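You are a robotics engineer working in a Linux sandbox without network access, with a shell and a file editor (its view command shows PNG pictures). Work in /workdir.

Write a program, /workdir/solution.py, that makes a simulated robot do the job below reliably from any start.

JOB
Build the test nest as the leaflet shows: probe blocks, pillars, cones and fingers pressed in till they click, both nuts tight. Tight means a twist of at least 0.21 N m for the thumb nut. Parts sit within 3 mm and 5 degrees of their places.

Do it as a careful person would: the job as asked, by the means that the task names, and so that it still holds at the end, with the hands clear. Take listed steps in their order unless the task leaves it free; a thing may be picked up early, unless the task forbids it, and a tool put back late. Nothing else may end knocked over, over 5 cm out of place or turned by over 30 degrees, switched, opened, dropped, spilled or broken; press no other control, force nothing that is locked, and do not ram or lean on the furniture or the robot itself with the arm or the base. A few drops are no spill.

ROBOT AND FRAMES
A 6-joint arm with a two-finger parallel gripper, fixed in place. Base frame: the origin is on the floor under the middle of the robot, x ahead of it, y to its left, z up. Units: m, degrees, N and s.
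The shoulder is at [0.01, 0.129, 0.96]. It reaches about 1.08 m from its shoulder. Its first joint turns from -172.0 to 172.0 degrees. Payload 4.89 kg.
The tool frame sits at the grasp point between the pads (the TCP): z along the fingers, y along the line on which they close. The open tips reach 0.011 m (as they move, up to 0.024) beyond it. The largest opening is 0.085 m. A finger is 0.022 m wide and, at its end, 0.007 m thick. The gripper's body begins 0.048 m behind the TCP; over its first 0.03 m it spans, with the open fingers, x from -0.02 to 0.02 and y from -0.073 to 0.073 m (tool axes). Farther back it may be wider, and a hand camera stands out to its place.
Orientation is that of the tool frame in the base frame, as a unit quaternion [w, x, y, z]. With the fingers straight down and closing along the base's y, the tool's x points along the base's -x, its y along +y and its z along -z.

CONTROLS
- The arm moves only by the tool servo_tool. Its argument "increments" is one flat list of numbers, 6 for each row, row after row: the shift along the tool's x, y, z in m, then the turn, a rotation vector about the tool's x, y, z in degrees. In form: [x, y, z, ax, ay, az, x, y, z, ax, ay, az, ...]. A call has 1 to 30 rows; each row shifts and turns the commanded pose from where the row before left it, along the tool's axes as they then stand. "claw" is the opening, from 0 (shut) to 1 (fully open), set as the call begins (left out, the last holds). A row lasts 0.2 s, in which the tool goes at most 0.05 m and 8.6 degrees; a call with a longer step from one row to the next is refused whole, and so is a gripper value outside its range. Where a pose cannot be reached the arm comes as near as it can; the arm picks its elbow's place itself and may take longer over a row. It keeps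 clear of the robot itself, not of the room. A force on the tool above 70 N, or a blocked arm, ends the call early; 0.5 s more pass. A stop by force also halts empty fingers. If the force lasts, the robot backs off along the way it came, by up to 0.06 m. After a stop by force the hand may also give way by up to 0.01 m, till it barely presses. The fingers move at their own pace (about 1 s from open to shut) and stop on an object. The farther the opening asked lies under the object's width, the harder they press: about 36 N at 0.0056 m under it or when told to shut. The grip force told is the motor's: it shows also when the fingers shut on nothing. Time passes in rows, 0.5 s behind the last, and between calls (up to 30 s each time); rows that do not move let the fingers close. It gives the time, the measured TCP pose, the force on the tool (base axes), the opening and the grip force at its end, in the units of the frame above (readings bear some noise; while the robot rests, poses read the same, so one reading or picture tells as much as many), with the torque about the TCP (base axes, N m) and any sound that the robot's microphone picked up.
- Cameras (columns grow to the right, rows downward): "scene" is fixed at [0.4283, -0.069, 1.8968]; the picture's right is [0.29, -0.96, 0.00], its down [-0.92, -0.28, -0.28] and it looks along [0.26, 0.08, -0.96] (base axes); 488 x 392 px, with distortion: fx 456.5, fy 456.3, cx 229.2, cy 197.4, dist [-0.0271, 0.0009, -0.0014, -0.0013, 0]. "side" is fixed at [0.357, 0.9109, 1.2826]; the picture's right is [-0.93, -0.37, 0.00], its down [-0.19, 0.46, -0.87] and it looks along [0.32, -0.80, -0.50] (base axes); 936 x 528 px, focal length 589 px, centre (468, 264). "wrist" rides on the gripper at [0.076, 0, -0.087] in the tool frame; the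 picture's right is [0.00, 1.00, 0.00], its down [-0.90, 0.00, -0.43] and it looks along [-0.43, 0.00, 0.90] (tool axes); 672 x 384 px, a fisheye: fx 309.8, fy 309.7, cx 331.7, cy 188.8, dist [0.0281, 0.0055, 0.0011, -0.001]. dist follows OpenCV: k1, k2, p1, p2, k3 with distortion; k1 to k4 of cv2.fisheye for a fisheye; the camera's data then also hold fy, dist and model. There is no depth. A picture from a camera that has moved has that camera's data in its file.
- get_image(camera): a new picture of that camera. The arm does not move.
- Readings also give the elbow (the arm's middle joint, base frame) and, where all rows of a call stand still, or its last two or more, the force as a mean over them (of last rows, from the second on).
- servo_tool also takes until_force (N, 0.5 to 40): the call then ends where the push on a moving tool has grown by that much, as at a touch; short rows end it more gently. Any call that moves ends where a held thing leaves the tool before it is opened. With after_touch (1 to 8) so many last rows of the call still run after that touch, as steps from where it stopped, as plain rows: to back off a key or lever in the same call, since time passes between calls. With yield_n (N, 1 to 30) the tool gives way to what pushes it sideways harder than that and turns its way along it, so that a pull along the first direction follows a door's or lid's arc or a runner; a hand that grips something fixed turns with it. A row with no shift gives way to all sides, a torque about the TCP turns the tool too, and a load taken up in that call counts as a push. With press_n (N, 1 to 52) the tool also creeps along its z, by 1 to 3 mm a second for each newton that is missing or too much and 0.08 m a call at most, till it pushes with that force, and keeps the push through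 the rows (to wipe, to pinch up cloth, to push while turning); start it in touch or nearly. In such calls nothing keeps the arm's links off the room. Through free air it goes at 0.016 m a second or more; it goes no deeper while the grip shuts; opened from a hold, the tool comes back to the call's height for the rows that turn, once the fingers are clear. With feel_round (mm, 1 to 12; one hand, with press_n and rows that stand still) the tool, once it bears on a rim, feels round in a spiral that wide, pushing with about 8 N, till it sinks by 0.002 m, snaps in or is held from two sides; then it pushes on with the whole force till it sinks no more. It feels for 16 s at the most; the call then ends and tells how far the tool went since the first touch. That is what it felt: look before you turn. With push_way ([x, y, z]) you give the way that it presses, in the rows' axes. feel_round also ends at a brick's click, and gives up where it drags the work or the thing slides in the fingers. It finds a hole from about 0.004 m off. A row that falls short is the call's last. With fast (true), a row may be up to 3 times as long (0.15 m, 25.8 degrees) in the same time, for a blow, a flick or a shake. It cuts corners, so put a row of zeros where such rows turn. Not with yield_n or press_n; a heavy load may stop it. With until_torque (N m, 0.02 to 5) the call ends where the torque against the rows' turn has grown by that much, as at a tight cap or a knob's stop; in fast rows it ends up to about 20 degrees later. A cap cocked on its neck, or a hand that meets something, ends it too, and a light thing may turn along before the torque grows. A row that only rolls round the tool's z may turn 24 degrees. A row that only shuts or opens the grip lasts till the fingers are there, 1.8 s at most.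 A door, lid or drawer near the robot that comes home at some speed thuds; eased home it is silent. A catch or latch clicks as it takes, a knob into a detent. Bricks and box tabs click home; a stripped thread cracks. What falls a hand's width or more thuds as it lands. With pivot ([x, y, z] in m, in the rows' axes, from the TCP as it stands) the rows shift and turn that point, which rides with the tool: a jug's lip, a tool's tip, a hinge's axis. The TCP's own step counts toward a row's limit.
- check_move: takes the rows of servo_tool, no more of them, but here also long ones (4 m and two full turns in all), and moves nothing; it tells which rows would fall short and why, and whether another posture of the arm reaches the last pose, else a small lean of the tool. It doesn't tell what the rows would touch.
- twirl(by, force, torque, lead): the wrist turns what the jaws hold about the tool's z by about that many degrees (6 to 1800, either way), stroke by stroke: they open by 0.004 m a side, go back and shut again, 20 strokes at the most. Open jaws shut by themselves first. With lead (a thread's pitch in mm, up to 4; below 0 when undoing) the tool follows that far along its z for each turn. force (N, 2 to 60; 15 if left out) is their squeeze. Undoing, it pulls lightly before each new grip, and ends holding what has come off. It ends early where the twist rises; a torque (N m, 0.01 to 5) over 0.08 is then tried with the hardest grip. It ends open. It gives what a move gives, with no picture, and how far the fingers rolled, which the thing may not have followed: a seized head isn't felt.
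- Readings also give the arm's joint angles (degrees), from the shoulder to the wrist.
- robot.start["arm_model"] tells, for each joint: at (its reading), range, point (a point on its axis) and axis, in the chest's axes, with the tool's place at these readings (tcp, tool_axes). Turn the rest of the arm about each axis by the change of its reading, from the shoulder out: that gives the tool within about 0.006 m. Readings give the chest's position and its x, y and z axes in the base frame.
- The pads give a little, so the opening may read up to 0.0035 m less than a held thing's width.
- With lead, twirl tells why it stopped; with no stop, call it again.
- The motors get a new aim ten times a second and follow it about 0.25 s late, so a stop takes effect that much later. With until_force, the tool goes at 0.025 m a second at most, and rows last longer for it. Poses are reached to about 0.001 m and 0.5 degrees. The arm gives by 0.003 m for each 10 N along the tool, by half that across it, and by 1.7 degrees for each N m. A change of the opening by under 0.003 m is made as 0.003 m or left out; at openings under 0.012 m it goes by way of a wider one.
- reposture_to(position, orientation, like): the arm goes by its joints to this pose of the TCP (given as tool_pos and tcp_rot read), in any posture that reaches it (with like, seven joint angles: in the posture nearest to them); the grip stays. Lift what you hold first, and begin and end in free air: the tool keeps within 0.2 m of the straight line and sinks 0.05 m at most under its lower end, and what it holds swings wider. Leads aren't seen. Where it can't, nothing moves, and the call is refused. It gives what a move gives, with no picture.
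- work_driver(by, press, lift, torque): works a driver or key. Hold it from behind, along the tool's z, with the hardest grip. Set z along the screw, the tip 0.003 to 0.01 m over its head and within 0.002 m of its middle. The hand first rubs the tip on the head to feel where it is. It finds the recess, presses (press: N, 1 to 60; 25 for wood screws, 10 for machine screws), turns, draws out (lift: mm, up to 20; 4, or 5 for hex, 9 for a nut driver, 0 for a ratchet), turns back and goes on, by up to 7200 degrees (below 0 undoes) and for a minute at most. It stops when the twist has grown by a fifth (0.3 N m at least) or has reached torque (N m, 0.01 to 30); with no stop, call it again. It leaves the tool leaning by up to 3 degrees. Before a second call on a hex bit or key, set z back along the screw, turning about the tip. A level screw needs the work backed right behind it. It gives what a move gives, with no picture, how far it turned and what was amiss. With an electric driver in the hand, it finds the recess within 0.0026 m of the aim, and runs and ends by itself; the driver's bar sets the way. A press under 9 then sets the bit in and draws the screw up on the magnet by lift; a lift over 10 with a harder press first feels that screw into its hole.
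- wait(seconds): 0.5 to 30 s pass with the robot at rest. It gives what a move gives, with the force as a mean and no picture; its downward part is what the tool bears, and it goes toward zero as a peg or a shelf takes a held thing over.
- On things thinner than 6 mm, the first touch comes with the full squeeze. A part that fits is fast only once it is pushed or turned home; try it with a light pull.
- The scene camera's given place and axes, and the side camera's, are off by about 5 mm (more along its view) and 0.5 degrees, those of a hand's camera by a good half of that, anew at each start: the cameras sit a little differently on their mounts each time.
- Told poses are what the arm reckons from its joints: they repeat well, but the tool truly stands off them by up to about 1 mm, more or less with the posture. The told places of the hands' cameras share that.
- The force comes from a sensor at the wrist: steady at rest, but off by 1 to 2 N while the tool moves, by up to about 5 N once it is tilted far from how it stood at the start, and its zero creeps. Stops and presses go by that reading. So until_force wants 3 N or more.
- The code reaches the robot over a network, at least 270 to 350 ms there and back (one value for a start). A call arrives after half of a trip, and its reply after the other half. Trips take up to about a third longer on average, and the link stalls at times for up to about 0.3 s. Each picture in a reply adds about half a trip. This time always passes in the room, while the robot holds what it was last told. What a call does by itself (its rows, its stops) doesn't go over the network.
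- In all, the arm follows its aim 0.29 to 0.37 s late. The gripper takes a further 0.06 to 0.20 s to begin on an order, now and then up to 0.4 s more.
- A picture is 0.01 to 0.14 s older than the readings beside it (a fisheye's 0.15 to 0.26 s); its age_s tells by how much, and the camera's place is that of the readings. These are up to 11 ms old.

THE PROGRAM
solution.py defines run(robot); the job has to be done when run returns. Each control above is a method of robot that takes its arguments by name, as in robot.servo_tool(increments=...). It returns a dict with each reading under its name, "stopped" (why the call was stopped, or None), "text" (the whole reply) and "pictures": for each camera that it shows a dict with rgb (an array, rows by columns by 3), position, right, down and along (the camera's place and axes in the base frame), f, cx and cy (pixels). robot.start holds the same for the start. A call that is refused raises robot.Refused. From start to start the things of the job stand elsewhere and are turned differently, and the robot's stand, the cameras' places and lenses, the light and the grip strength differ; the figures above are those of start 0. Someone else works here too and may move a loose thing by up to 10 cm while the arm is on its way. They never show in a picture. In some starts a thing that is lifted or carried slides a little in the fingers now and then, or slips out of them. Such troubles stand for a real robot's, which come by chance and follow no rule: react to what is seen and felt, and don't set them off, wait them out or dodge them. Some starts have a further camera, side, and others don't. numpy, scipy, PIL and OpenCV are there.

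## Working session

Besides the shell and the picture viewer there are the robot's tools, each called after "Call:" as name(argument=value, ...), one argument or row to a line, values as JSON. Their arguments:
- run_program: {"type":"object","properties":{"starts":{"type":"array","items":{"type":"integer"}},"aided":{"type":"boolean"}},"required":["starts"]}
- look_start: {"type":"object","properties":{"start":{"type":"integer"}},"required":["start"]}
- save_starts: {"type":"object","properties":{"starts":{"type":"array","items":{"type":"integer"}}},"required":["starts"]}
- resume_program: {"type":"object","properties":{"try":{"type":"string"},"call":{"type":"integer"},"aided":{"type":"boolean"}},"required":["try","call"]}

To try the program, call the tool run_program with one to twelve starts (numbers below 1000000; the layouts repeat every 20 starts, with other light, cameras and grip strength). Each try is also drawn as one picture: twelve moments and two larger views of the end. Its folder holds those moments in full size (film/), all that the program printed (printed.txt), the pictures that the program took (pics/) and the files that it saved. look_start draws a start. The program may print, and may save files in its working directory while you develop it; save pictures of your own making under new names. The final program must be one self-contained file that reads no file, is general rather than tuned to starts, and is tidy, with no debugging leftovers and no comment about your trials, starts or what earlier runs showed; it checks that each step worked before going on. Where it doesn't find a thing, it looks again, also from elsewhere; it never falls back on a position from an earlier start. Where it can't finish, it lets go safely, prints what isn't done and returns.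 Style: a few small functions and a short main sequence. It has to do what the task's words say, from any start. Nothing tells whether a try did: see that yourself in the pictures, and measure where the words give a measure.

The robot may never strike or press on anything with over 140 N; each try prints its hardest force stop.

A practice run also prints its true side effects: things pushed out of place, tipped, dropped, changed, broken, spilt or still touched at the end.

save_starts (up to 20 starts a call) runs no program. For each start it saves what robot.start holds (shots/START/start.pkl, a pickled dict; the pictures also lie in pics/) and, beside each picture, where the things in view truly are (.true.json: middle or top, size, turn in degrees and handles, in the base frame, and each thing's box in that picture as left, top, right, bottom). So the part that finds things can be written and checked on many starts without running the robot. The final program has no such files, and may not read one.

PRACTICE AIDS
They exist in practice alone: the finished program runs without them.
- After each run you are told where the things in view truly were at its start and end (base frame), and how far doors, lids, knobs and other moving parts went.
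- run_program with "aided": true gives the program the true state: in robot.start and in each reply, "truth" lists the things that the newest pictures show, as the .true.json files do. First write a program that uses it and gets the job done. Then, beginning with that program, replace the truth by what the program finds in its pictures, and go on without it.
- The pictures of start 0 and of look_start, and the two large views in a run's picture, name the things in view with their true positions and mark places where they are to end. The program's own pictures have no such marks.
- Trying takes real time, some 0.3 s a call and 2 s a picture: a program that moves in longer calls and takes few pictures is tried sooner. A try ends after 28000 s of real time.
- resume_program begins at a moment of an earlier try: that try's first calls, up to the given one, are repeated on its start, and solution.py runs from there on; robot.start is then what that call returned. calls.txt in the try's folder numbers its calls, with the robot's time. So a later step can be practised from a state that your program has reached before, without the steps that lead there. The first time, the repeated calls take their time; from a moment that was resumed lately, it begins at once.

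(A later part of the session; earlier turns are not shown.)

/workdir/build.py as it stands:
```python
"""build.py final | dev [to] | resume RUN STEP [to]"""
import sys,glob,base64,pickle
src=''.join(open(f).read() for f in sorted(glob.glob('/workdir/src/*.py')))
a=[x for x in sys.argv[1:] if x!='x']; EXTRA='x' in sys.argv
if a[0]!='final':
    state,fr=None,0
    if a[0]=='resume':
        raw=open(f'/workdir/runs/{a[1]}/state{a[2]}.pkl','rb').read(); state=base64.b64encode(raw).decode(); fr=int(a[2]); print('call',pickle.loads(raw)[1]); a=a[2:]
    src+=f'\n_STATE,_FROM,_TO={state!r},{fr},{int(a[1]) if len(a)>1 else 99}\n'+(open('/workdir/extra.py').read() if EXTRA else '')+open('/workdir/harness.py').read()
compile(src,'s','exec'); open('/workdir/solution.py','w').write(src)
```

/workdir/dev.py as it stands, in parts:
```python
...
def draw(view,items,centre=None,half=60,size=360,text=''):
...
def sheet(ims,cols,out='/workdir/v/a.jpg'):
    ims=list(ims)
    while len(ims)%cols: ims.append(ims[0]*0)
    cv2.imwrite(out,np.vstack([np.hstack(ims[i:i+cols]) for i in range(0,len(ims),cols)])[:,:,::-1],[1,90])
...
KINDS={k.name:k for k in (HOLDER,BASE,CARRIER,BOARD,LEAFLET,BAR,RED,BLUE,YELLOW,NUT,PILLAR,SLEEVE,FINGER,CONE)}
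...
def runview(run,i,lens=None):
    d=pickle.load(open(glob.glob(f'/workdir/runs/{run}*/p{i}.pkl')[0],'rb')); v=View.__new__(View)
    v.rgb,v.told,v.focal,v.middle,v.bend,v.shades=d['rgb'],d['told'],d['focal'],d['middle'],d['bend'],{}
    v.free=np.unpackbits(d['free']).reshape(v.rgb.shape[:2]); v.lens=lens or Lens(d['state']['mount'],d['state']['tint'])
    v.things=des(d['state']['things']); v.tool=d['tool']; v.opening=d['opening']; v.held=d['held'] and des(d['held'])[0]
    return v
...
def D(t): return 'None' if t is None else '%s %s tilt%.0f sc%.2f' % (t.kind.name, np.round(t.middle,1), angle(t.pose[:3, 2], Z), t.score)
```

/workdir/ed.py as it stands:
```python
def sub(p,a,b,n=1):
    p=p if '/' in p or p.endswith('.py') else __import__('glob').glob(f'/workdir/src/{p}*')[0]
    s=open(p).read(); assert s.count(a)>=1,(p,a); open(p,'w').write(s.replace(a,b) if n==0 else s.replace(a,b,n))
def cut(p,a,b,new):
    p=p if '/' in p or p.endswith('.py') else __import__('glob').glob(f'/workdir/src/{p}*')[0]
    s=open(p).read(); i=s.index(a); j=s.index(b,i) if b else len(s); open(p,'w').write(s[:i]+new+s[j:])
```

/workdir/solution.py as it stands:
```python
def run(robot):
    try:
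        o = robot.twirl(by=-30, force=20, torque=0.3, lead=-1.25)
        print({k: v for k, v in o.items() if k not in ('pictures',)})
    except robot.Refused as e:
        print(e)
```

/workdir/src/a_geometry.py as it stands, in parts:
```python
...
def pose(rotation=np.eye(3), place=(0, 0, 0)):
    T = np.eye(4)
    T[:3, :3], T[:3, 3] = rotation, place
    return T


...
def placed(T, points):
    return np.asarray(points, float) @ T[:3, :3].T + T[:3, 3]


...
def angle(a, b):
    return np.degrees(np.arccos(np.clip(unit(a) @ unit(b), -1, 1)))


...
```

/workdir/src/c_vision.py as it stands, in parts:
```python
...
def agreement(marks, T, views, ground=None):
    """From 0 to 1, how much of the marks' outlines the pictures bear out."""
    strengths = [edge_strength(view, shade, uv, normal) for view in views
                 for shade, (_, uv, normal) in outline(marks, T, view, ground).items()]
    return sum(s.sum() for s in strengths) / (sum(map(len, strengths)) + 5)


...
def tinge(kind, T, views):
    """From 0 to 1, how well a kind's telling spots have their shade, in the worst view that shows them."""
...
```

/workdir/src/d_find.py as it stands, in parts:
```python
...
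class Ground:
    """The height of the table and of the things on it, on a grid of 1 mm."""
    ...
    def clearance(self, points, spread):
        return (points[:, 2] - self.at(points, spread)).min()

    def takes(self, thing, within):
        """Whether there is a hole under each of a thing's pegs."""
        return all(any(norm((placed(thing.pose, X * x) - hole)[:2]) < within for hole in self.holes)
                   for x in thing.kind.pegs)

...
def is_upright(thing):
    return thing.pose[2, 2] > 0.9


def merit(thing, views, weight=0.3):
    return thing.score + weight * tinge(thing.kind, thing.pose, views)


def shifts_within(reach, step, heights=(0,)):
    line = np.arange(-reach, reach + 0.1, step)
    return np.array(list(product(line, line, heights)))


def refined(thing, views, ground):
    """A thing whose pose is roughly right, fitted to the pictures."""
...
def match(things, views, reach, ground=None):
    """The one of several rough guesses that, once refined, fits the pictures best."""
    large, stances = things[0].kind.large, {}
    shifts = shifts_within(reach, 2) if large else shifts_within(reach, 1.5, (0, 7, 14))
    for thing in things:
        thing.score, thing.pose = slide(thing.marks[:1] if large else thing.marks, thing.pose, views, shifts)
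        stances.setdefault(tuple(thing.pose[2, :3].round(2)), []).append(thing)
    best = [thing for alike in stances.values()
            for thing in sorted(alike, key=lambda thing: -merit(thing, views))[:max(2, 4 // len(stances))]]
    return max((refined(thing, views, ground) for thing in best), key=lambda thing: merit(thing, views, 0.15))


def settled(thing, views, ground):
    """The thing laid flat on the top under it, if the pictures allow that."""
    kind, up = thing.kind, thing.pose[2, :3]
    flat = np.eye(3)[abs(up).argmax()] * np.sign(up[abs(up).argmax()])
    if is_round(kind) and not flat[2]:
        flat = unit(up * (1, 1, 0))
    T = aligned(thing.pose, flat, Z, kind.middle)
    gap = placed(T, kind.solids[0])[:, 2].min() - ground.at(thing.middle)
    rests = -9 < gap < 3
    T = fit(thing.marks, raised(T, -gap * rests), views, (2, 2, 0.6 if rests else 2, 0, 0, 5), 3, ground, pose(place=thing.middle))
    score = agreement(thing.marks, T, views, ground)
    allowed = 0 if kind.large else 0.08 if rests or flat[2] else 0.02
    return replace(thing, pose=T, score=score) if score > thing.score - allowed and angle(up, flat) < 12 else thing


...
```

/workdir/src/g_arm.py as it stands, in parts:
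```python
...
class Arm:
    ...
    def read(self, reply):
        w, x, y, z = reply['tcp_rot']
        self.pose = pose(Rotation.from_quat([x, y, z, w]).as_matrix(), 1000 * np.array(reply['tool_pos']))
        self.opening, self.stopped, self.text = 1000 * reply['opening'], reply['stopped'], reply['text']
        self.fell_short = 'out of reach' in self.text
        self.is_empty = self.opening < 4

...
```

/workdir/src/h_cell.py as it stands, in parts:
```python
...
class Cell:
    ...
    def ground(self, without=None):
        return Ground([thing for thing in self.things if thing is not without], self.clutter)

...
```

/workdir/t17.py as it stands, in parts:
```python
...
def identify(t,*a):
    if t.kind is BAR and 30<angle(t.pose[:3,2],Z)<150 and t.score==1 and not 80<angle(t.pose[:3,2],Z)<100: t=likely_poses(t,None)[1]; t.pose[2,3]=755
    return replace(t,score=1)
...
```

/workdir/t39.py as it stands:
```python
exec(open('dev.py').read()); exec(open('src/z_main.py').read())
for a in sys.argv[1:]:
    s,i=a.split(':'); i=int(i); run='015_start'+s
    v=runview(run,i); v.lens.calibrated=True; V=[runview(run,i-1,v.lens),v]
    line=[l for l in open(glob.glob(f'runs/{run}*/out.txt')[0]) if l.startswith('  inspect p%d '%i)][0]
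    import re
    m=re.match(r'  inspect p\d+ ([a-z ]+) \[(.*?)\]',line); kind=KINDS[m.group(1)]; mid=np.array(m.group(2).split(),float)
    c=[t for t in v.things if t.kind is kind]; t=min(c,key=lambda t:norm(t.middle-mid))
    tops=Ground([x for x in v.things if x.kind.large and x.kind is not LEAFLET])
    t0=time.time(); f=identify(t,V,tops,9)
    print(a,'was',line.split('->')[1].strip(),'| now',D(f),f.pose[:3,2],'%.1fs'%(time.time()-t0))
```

Call:
run_program(
  starts=[20],
)

```text
start 20: the program ran to its end; ended at 3 s after 1 calls; force stops 0; side effects: none; picture: runs/016_start20/film.png
truly, at the start (base frame, m): nest base middle [0.768, 0.058, 0.8], turned 87.0 degrees; carrier plate middle [0.613, -0.346, 0.765], turned -123.0 degrees; reference board middle [0.833, -0.15, 0.764], turned -92.0 degrees; spacer sleeve middle [0.889, -0.442, 0.76], turned -172.0 degrees; spacer sleeve middle [0.928, -0.258, 0.76], turned -155.0 degrees; press bar middle [0.636, 0.062, 0.762], turned -90.0 degrees; red probe block middle [0.55, 0.274, 0.75], turned -127.0 degrees; blue probe block middle [0.525, 0.399, 0.749], turned -163.0 degrees; yellow probe block middle [0.878, 0.246, 0.752], turned 115.0 degrees; support pillar middle [0.56, 0.335, 0.747], turned 92.0 degrees; support pillar middle [0.73, 0.482, 0.747], turned 169.0 degrees; support pillar middle [0.693, 0.483, 0.747], turned -25.0 degrees; support pillar middle [0.528, 0.218, 0.747], turned -149.0 degrees; guide cone middle [0.643, 0.511, 0.746], turned -155.0 degrees; guide cone middle [0.589, 0.507, 0.746], turned -166.0 degrees; guide cone middle [0.555, 0.144, 0.746], turned -72.0 degrees
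truly, at the end (base frame, m): nest base middle [0.768, 0.058, 0.8], turned 87.0 degrees; carrier plate middle [0.613, -0.346, 0.765], turned -123.0 degrees; reference board middle [0.833, -0.15, 0.764], turned -92.0 degrees; spacer sleeve middle [0.889, -0.442, 0.76], turned -172.0 degrees; spacer sleeve middle [0.928, -0.258, 0.76], turned -155.0 degrees; press bar middle [0.636, 0.062, 0.762], turned -90.0 degrees; red probe block middle [0.55, 0.274, 0.75], turned -127.0 degrees; blue probe block middle [0.525, 0.399, 0.749], turned -163.0 degrees; yellow probe block middle [0.878, 0.246, 0.752], turned 115.0 degrees; support pillar middle [0.56, 0.335, 0.747], turned 92.0 degrees; support pillar middle [0.73, 0.482, 0.747], turned 169.0 degrees; support pillar middle [0.693, 0.483, 0.747], turned -25.0 degrees; support pillar middle [0.528, 0.218, 0.747], turned -149.0 degrees; guide cone middle [0.643, 0.511, 0.746], turned -155.0 degrees; guide cone middle [0.589, 0.507, 0.746], turned -166.0 degrees; guide cone middle [0.555, 0.144, 0.746], turned -72.0 degrees
{'stopped': 'the jaws are shut, and hold nothing', 'text': 't: 3.3\ntool_pos: [0.3508, 0.2798, 1.041]\ntcp_rot: [0.0, 0.0, 1.0, 0.0]\nwrist_force: [0.0, -0.1, 0.0]\nmean force: [0.01, -0.02, 0.02]\nft_torque: [0.01, 0.0, 0.0]\nopening: 0.0\ngrip_force: 28.0\njoint angles: [24.5, -13.7, 0.0, 117.0, 103.2, 90.0, 24.5]\nelbow: [-0.035, -0.0351, 1.373]\nchest position: [0.0001, 0.0002, 0.9601]\nchest axes: [[1.0, 0.0, 0.0], [0.0, 1.0, 0.0], [0.0, 0.0, 1.0]]\nfingers rolled: 0.0\nstrokes: 0\nstopped: the jaws are shut, and hold nothing', 't': 3.3, 'tool_pos': [0.3508, 0.2798, 1.041], 'tcp_rot': [0.0, 0.0, 1.0, 0.0], 'wrist_force': [0.0, -0.1, 0.0], 'mean force': [0.01, -0.02, 0.02], 'ft_torque': [0.01, 0.0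, 0.0], 'opening': 0.0, 'grip_force': 28.0, 'joint angles': [24.5, -13.7, 0.0, 117.0, 103.2, 90.0, 24.5], 'elbow': [-0.035, -0.0351, 1.373], 'chest position': [0.0001, 0.0002, 0.9601], 'chest axes': [[1.0, 0.0, 0.0], [0.0, 1.0, 0.0], [0.0, 0.0, 1.0]], 'fingers rolled': 0.0, 'strokes': 0}
```

```bash
cd /workdir; export OMP_NUM_THREADS=1; cat show.py | head -30; grep -A14 "inspect p28 " runs/015_start30/out.txt | cut -c1-200;  grep -A14 "inspect p46 " runs/015_start39/out.txt | cut -c1-200
```

```text
"""show.py RUN p1 p2 ...  [h=half]: crops round the result of each picture"""
exec(open('/workdir/dev.py').read())
ims=[];run=sys.argv[1];half=90;size=450;cols=3
for a in sys.argv[2:]:
    if a[0]=='h': half=int(a[1:]); continue
    if a[0]=='s': size=int(a[1:]); continue
    if a[0]=='c': cols=int(a[1:]); continue
    if '_' in a: run=a; continue
    i=int(a); v=runview(run,i)
    try: R=result(run,i)
    except IndexError:
        try: R=result(run,i+1)
        except IndexError: R=[]
    if half==0:
        im=draw(v,[(t.marks,t.pose) for t in R],text=a); im[v.free==0]=im[v.free==0]*.8+(40,0,0); ims.append(im)
    else: ims.append(draw(v,[(t.marks,t.pose) for t in R],R[0].middle if R else placed(v.pose,(0,-24,173)),half,size,run[-4:]+' '+a))
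sheet(ims,min(cols,len(ims)))
  inspect p28 red block [405.4 354.8 751.3] tilt101 yaw-158 sc1.00 -> red block [404.2 354.  749.9] tilt90 yaw-160 sc0.81
  truth red probe block [1.9 2.3 3.1] tilt 109 size [0.02, 0.032, 0.041]
  move red block set_down goal [-75.  30.   0.] up1.0  w32 worth0.86 short0.0 spread5 pick tilt50 cam0.8 slant40 at [389.5 348.6 763.6]
   - c60 t142 n3 {'claw': np.float64(39.0)} p[424.1 300.  820.8] F[-2.1, -0.4, -0.2] M[0.08, -0.26, -0.07] o38.9  mean force: [-1.8, -0.19, -0.21]
   . c61 t150 n30  p[412.6 340.8 821.7] F[-2.8, 0.0, 0.4] M[0.02, -0.31, -0.09] o38.9  
   . c62 t154 n15  p[389.8 347.9 795.5] F[-4.0, -1.0, 0.1] M[0.12, -0.36, -0.03] o38.9  
   - c63 t157 n11 {'until_force': 5} p[389.8 349.  763.7] F[-3.5, -0.3, 0.2] M[0.06, -0.3, -0.09] o38.9  
   - c64 t159 n3 {'claw': 0.0} p[389.8 349.1 763.8] F[-3.4, -0.3, 0.8] M[0.07, -0.27, -0.07] o32.0  mean force: [-3.15, -0.39, 0.81]
   . c65 t160 n2  p[389.3 349.3 808.4] F[-3.7, -0.5, -0.3] M[0.09, -0.36, -0.1] o32.0  
   . c66 t168 n30  p[571.3 483.3 819.9] F[-0.4, 0.2, 1.6] M[0.04, -0.02, -0.01] o32.0  
   . c67 t172 n16  p[585.6 497.3 805.1] F[1.7, 0.9, 2.8] M[0.17, 0.15, -0.17] o32.0  
  aim p29 held [-0.  -0.3 -0.9 -0.   0.   0. ] sc0.41>0.43 T [585.1 497.7 780.7]
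  truth red probe block [-0.4  3.6 -2.9] tilt 19 size [0.02, 0.032, 0.041]
   . c69 t174 n1  p[585.6 498.4 794.9] F[1.5, -0.3, 2.4] M[0.27, 0.14, -0.15] o32.0  
   - c70 t175 n6 {'until_force': 4} p[585.7 498.4 794.2] F[0.5, 1.1, 4.2] M[0.22, 0.03, -0.06] o32.0 stopped in row 3: the force on the tool changed by as much as was asked; the commanded pose now lie
  inspect p46 red block [405.4 260.7 751.1] tilt105 yaw164 sc0.77 -> red block [403.6 261.8 750. ] tilt90 yaw163 sc0.77
  truth red probe block [ 3.5 -0.8  3. ] tilt 110 size [0.02, 0.032, 0.041]
  move red block set_down goal [-75.  30.   0.] up1.0  w32 worth0.86 short0.0 spread5 pick tilt50 cam0.8 slant40 at [388.6 266.4 763.6]
   - c97 t212 n3 {'claw': np.float64(39.0)} p[462.7 270.4 821. ] F[-0.7, 0.0, 0.1] M[-0.01, -0.12, -0.01] o38.9  mean force: [-0.48, -0.26, 0.41]
   . c98 t219 n30  p[387.8 266.6 875.9] F[-0.3, 0.0, -0.6] M[0.01, -0.08, 0.01] o38.9  
   . c99 t221 n4  p[388.2 266.8 795.6] F[-0.2, 0.7, -0.5] M[-0.06, -0.09, -0.05] o38.9  
   - c100 t224 n11 {'until_force': 5} p[388.3 266.1 763.8] F[0.3, 0.3, -0.3] M[-0.01, 0.0, -0.01] o38.9  
   - c101 t226 n3 {'claw': 0.0} p[389.3 266.8 763.8] F[0.2, 0.4, -0.6] M[-0.03, -0.09, 0.01] o31.9  mean force: [-0.08, 0.25, -0.57]
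   . c102 t227 n2  p[388.5 266.1 808.1] F[-0.1, 0.1, -1.3] M[-0.01, -0.13, -0.01] o31.9  
   . c103 t235 n30  p[564.5 310.3 831.4] F[-0.3, -1.1, -0.7] M[0.06, -0.08, 0.03] o31.9  
   . c104 t238 n9  p[583.5 299.7 805.9] F[-0.4, -0.9, -1.0] M[0.01, -0.07, 0.01] o31.9  
  aim p47 held [-0.  -0.8 -2.8 -0.   0.  -0. ] sc0.00>0.45 T [583.2 299.2 780.6]
  truth red probe block [ 0.5  2.1 -3.8] tilt 20 size [0.02, 0.032, 0.041]
   . c106 t239 n1  p[582.6 299.1 795.1] F[-0.3, -0.9, -0.8] M[0.02, -0.08, 0.02] o31.9  
   - c107 t241 n6 {'until_force': 4} p[582.7 299.2 794.8] F[-0.6, -0.3, -0.2] M[0.0, -0.09, 0.04] o31.9 stopped in row 2: the force on the tool changed by as much as was asked; the commanded pose now 
```

```bash
cd /workdir; export OMP_NUM_THREADS=1 OPENBLAS_NUM_THREADS=1; cat > t40.py <<'EOF'
exec(open('dev.py').read()); exec(open('src/z_main.py').read())
import re
ims=[]
for a in sys.argv[1:]:
    s,i=a.split(':'); i=int(i); run='015_start'+s if '_' not in s else s
    v=runview(run,i); v.lens.calibrated=True; V=[runview(run,i-1,v.lens),v]
    line=[l for l in open(glob.glob(f'runs/{run}*/out.txt')[0]) if l.startswith('  inspect p%d '%i)][0]
    m=re.match(r'  inspect p\d+ ([a-z ]+) \[(.*?)\]',line); kind=KINDS[m.group(1)]; mid=np.array(m.group(2).split(),float)
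    c=[t for t in v.things if t.kind is kind]; t=min(c,key=lambda t:norm(t.middle-mid))
    tops=Ground([x for x in v.things if x.kind.large and x.kind is not LEAFLET])
    L=[]; _r=refined
    def refined(t,*a):
        r=_r(t,*a); L.append(r); print('   ',D(t),t.pose[:3,2],'->',D(r),r.pose[:3,2],'tinge%.2f'%tinge(kind,r.pose,V)); return r
    f=identify(t,V,tops,9); refined=_r
    print(a,D(f))
    lean=max([x for x in L if 100<angle(x.pose[:3,2],Z)<125],key=lambda x:x.score,default=f)
    ims+=[draw(w,[(x.marks,x.pose)],f.middle,55,330,a+' '+D(x)[-14:]) for x in (f,lean) for w in V]
sheet(ims,4)
EOF
timeout 500 python t40.py 30:28 39:46
```

```text
    red block [405.4 354.8 751.3] tilt101 sc0.79 [-0.91 -0.36 -0.18] -> red block [405.3 354.4 750.3] tilt102 sc0.83 [-0.92 -0.33 -0.21] tinge0.60
    red block [403.9 354.8 750. ] tilt90 sc0.72 [-0.97 -0.26  0.  ] -> red block [404.4 354.1 749.1] tilt94 sc0.81 [-0.94 -0.34 -0.07] tinge0.63
    red block [403.9 354.8 750. ] tilt90 sc0.72 [0.97 0.26 0.  ] -> red block [404.4 354.1 749.1] tilt86 sc0.81 [0.94 0.34 0.07] tinge0.02
    red block [403.9 354.8 750.5] tilt0 sc0.75 [0. 0. 1.] -> red block [404.2 354.  750.6] tilt2 sc0.83 [-0.03  0.01  1.  ] tinge0.20
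    red block [403.9 354.8 750.5] tilt0 sc0.75 [0. 0. 1.] -> red block [404.2 354.  750.6] tilt2 sc0.83 [-0.03  0.01  1.  ] tinge0.20
    red block [408.4 350.3 756. ] tilt90 sc0.38 [-0.97 -0.26  0.  ] -> red block [407.1 349.3 745. ] tilt95 sc0.68 [-0.95 -0.29 -0.09] tinge0.77
    red block [403.9 359.3 756. ] tilt90 sc0.34 [-0.87 -0.5   0.  ] -> red block [404.1 359.4 755.1] tilt86 sc0.43 [-0.94 -0.35  0.07] tinge0.75
    red block [405.4 354.8 751.8] tilt110 sc0.68 [-0.91 -0.24 -0.34] -> red block [405.3 354.4 750.3] tilt102 sc0.83 [-0.92 -0.33 -0.21] tinge0.60
    red block [405.4 354.8 751.8] tilt110 sc0.58 [-0.81 -0.47 -0.34] -> red block [405.3 354.4 750.2] tilt102 sc0.83 [-0.92 -0.33 -0.21] tinge0.60
30:28 red block [404.2 354.  749.9] tilt90 sc0.81
    red block [405.4 260.7 758.1] tilt105 sc0.75 [-0.93  0.27 -0.25] -> red block [405.7 261.  752.9] tilt108 sc0.78 [-0.9   0.29 -0.31] tinge0.47
    red block [403.9 262.2 757. ] tilt90 sc0.77 [-0.97  0.26  0.  ] -> red block [404.1 261.7 750.8] tilt94 sc0.77 [-0.95  0.3  -0.06] tinge0.52
    red block [403.9 262.2 757. ] tilt90 sc0.77 [ 0.97 -0.26  0.  ] -> red block [404.1 261.7 750.8] tilt86 sc0.77 [ 0.95 -0.3   0.06] tinge0.01
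    red block [402.4 260.7 757.5] tilt0 sc0.75 [0. 0. 1.] -> red block [405.6 261.1 752.6] tilt21 sc0.76 [-0.36  0.06  0.93] tinge0.20
    red block [402.4 260.7 757.5] tilt0 sc0.75 [0. 0. 1.] -> red block [405.6 261.1 752.6] tilt21 sc0.76 [-0.36  0.06  0.93] tinge0.20
    red block [403.9 257.7 756. ] tilt90 sc0.47 [-0.87  0.5   0.  ] -> red block [402.8 257.5 754. ] tilt89 sc0.57 [-0.92  0.39  0.02] tinge0.31
    red block [403.9 263.7 756. ] tilt90 sc0.61 [0.26 0.97 0.  ] -> red block [403.6 265.8 746.7] tilt93 sc0.69 [ 0.29  0.96 -0.05] tinge0.03
    red block [405.4 260.7 751.8] tilt110 sc0.75 [-0.91  0.24 -0.34] -> red block [405.7 261.  752.7] tilt109 sc0.78 [-0.9   0.28 -0.32] tinge0.48
    red block [405.4 260.7 758.8] tilt110 sc0.62 [ 0.91 -0.24 -0.34] -> red block [404.9 260.1 759.1] tilt108 sc0.56 [ 0.91 -0.28 -0.31] tinge0.00
39:46 red block [403.6 261.8 750. ] tilt90 sc0.77
```

View /workdir/v/a.jpg

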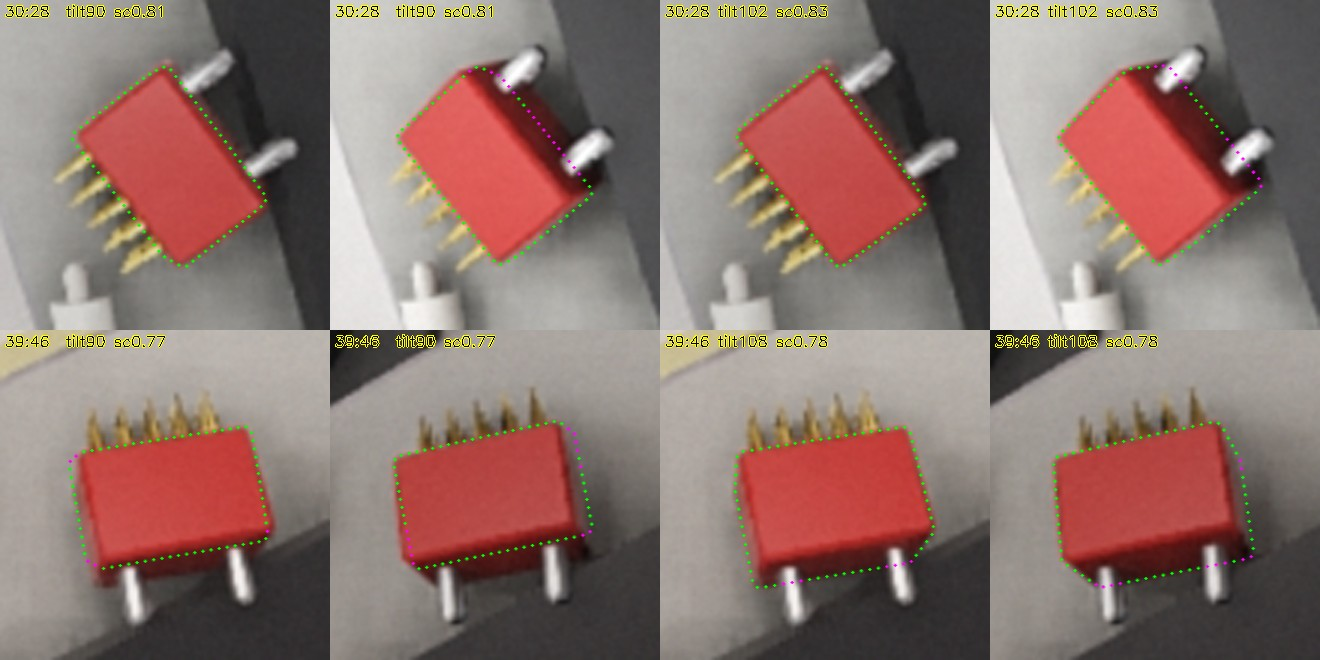

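```bash
cd /workdir; export OMP_NUM_THREADS=1 OPENBLAS_NUM_THREADS=1; python - <<'EOF'
from ed import *
sub('d_',"""def merit(thing, views, weight=0.3):
    return thing.score + weight * tinge(thing.kind, thing.pose, views)
""","""def merit(thing, views, weight=0.3):
    return thing.score + weight * tinge(thing.kind, thing.pose, views)


def doubt(thing, ground):
    \"\"\"What it takes off a lying block's score that its pegs or probes would stick into something.\"\"\"
    if ground is None or not thing.kind.spots or is_upright(thing):
        return 0
    return 0.1 * (ground.clearance(placed(thing.pose, np.concatenate(thing.kind.solids)), 0) < -4)
""")
sub('d_',"""    return max((refined(thing, views, ground) for thing in best), key=lambda thing: merit(thing, views, 0.15))""",
"""    return max((refined(thing, views, ground) for thing in best),
               key=lambda thing: merit(thing, views, 0.15) - doubt(thing, ground))""")
sub('d_',"""    score = agreement(thing.marks, T, views, ground)
    allowed = 0 if kind.large else 0.08 if rests or flat[2] else 0.02
    return replace(thing, pose=T, score=score) if score > thing.score - allowed and angle(up, flat) < 12 else thing""",
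"""    laid = replace(thing, pose=T, score=agreement(thing.marks, T, views, ground))
    allowed = 0 if kind.large else 0.08 if rests or flat[2] else 0.02
    return laid if laid.score - doubt(laid, ground) > thing.score - allowed and angle(up, flat) < 12 else thing""")
EOF
timeout 500 python t39.py 27:58 39:58 30:28 39:46 23:28; python build.py dev; python -m pyflakes solution.py 2>/dev/null | head
```

```text
27:58 was yellow block [633.2 194.3 759.7] tilt90 yaw-90 sc0.74 | now yellow block [633.2 188.5 765.7] tilt0 sc0.95 [-0. -0.  1.] 0.4s
39:58 was yellow block [584.4 146.2 762.2] tilt90 yaw-89 sc0.75 | now yellow block [584.4 141.1 766. ] tilt0 sc0.95 [-0. -0.  1.] 0.3s
30:28 was red block [404.2 354.  749.9] tilt90 yaw-160 sc0.81 | now red block [405.3 354.4 750.3] tilt102 sc0.83 [-0.92 -0.33 -0.21] 0.4s
39:46 was red block [403.6 261.8 750. ] tilt90 yaw163 sc0.77 | now red block [405.6 261.1 752.6] tilt159 sc0.76 [ 0.36 -0.06 -0.93] 0.4s
23:28 was red block [850.6 250.  750.3] tilt90 yaw-18 sc0.81 | now red block [848.9 250.4 752.3] tilt106 sc0.90 [ 0.92 -0.29 -0.27] 0.4s
```

```bash
cd /workdir; export OMP_NUM_THREADS=1 OPENBLAS_NUM_THREADS=1; python - <<'EOF'
from ed import *
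cut('d_','def doubt(','def shifts_within','''def doubt(thing, ground):
    """What it takes off a block's score that its pegs would stick into something."""
    if ground is None or not thing.kind.spots or is_upright(thing) and ground.takes(thing, 4):
        return 0
    return 0.1 * (ground.clearance(placed(thing.pose, [(x, 0, -8) for x in thing.kind.pegs]), 0) < -1)


''')
EOF
timeout 500 python t39.py 27:58 39:58 30:28 39:46 23:28; python build.py dev
```

```text
27:58 was yellow block [633.2 194.3 759.7] tilt90 yaw-90 sc0.74 | now yellow block [633.2 188.5 765.7] tilt0 sc0.95 [-0. -0.  1.] 0.4s
39:58 was yellow block [584.4 146.2 762.2] tilt90 yaw-89 sc0.75 | now yellow block [584.4 141.1 766. ] tilt0 sc0.95 [-0. -0.  1.] 0.3s
30:28 was red block [404.2 354.  749.9] tilt90 yaw-160 sc0.81 | now red block [405.3 354.4 750.3] tilt102 sc0.83 [-0.92 -0.33 -0.21] 0.3s
39:46 was red block [403.6 261.8 750. ] tilt90 yaw163 sc0.77 | now red block [405.7 261.  752.7] tilt109 sc0.78 [-0.9   0.28 -0.32] 0.3s
23:28 was red block [850.6 250.  750.3] tilt90 yaw-18 sc0.81 | now red block [848.9 250.4 752.3] tilt106 sc0.90 [ 0.92 -0.29 -0.27] 0.3s
```

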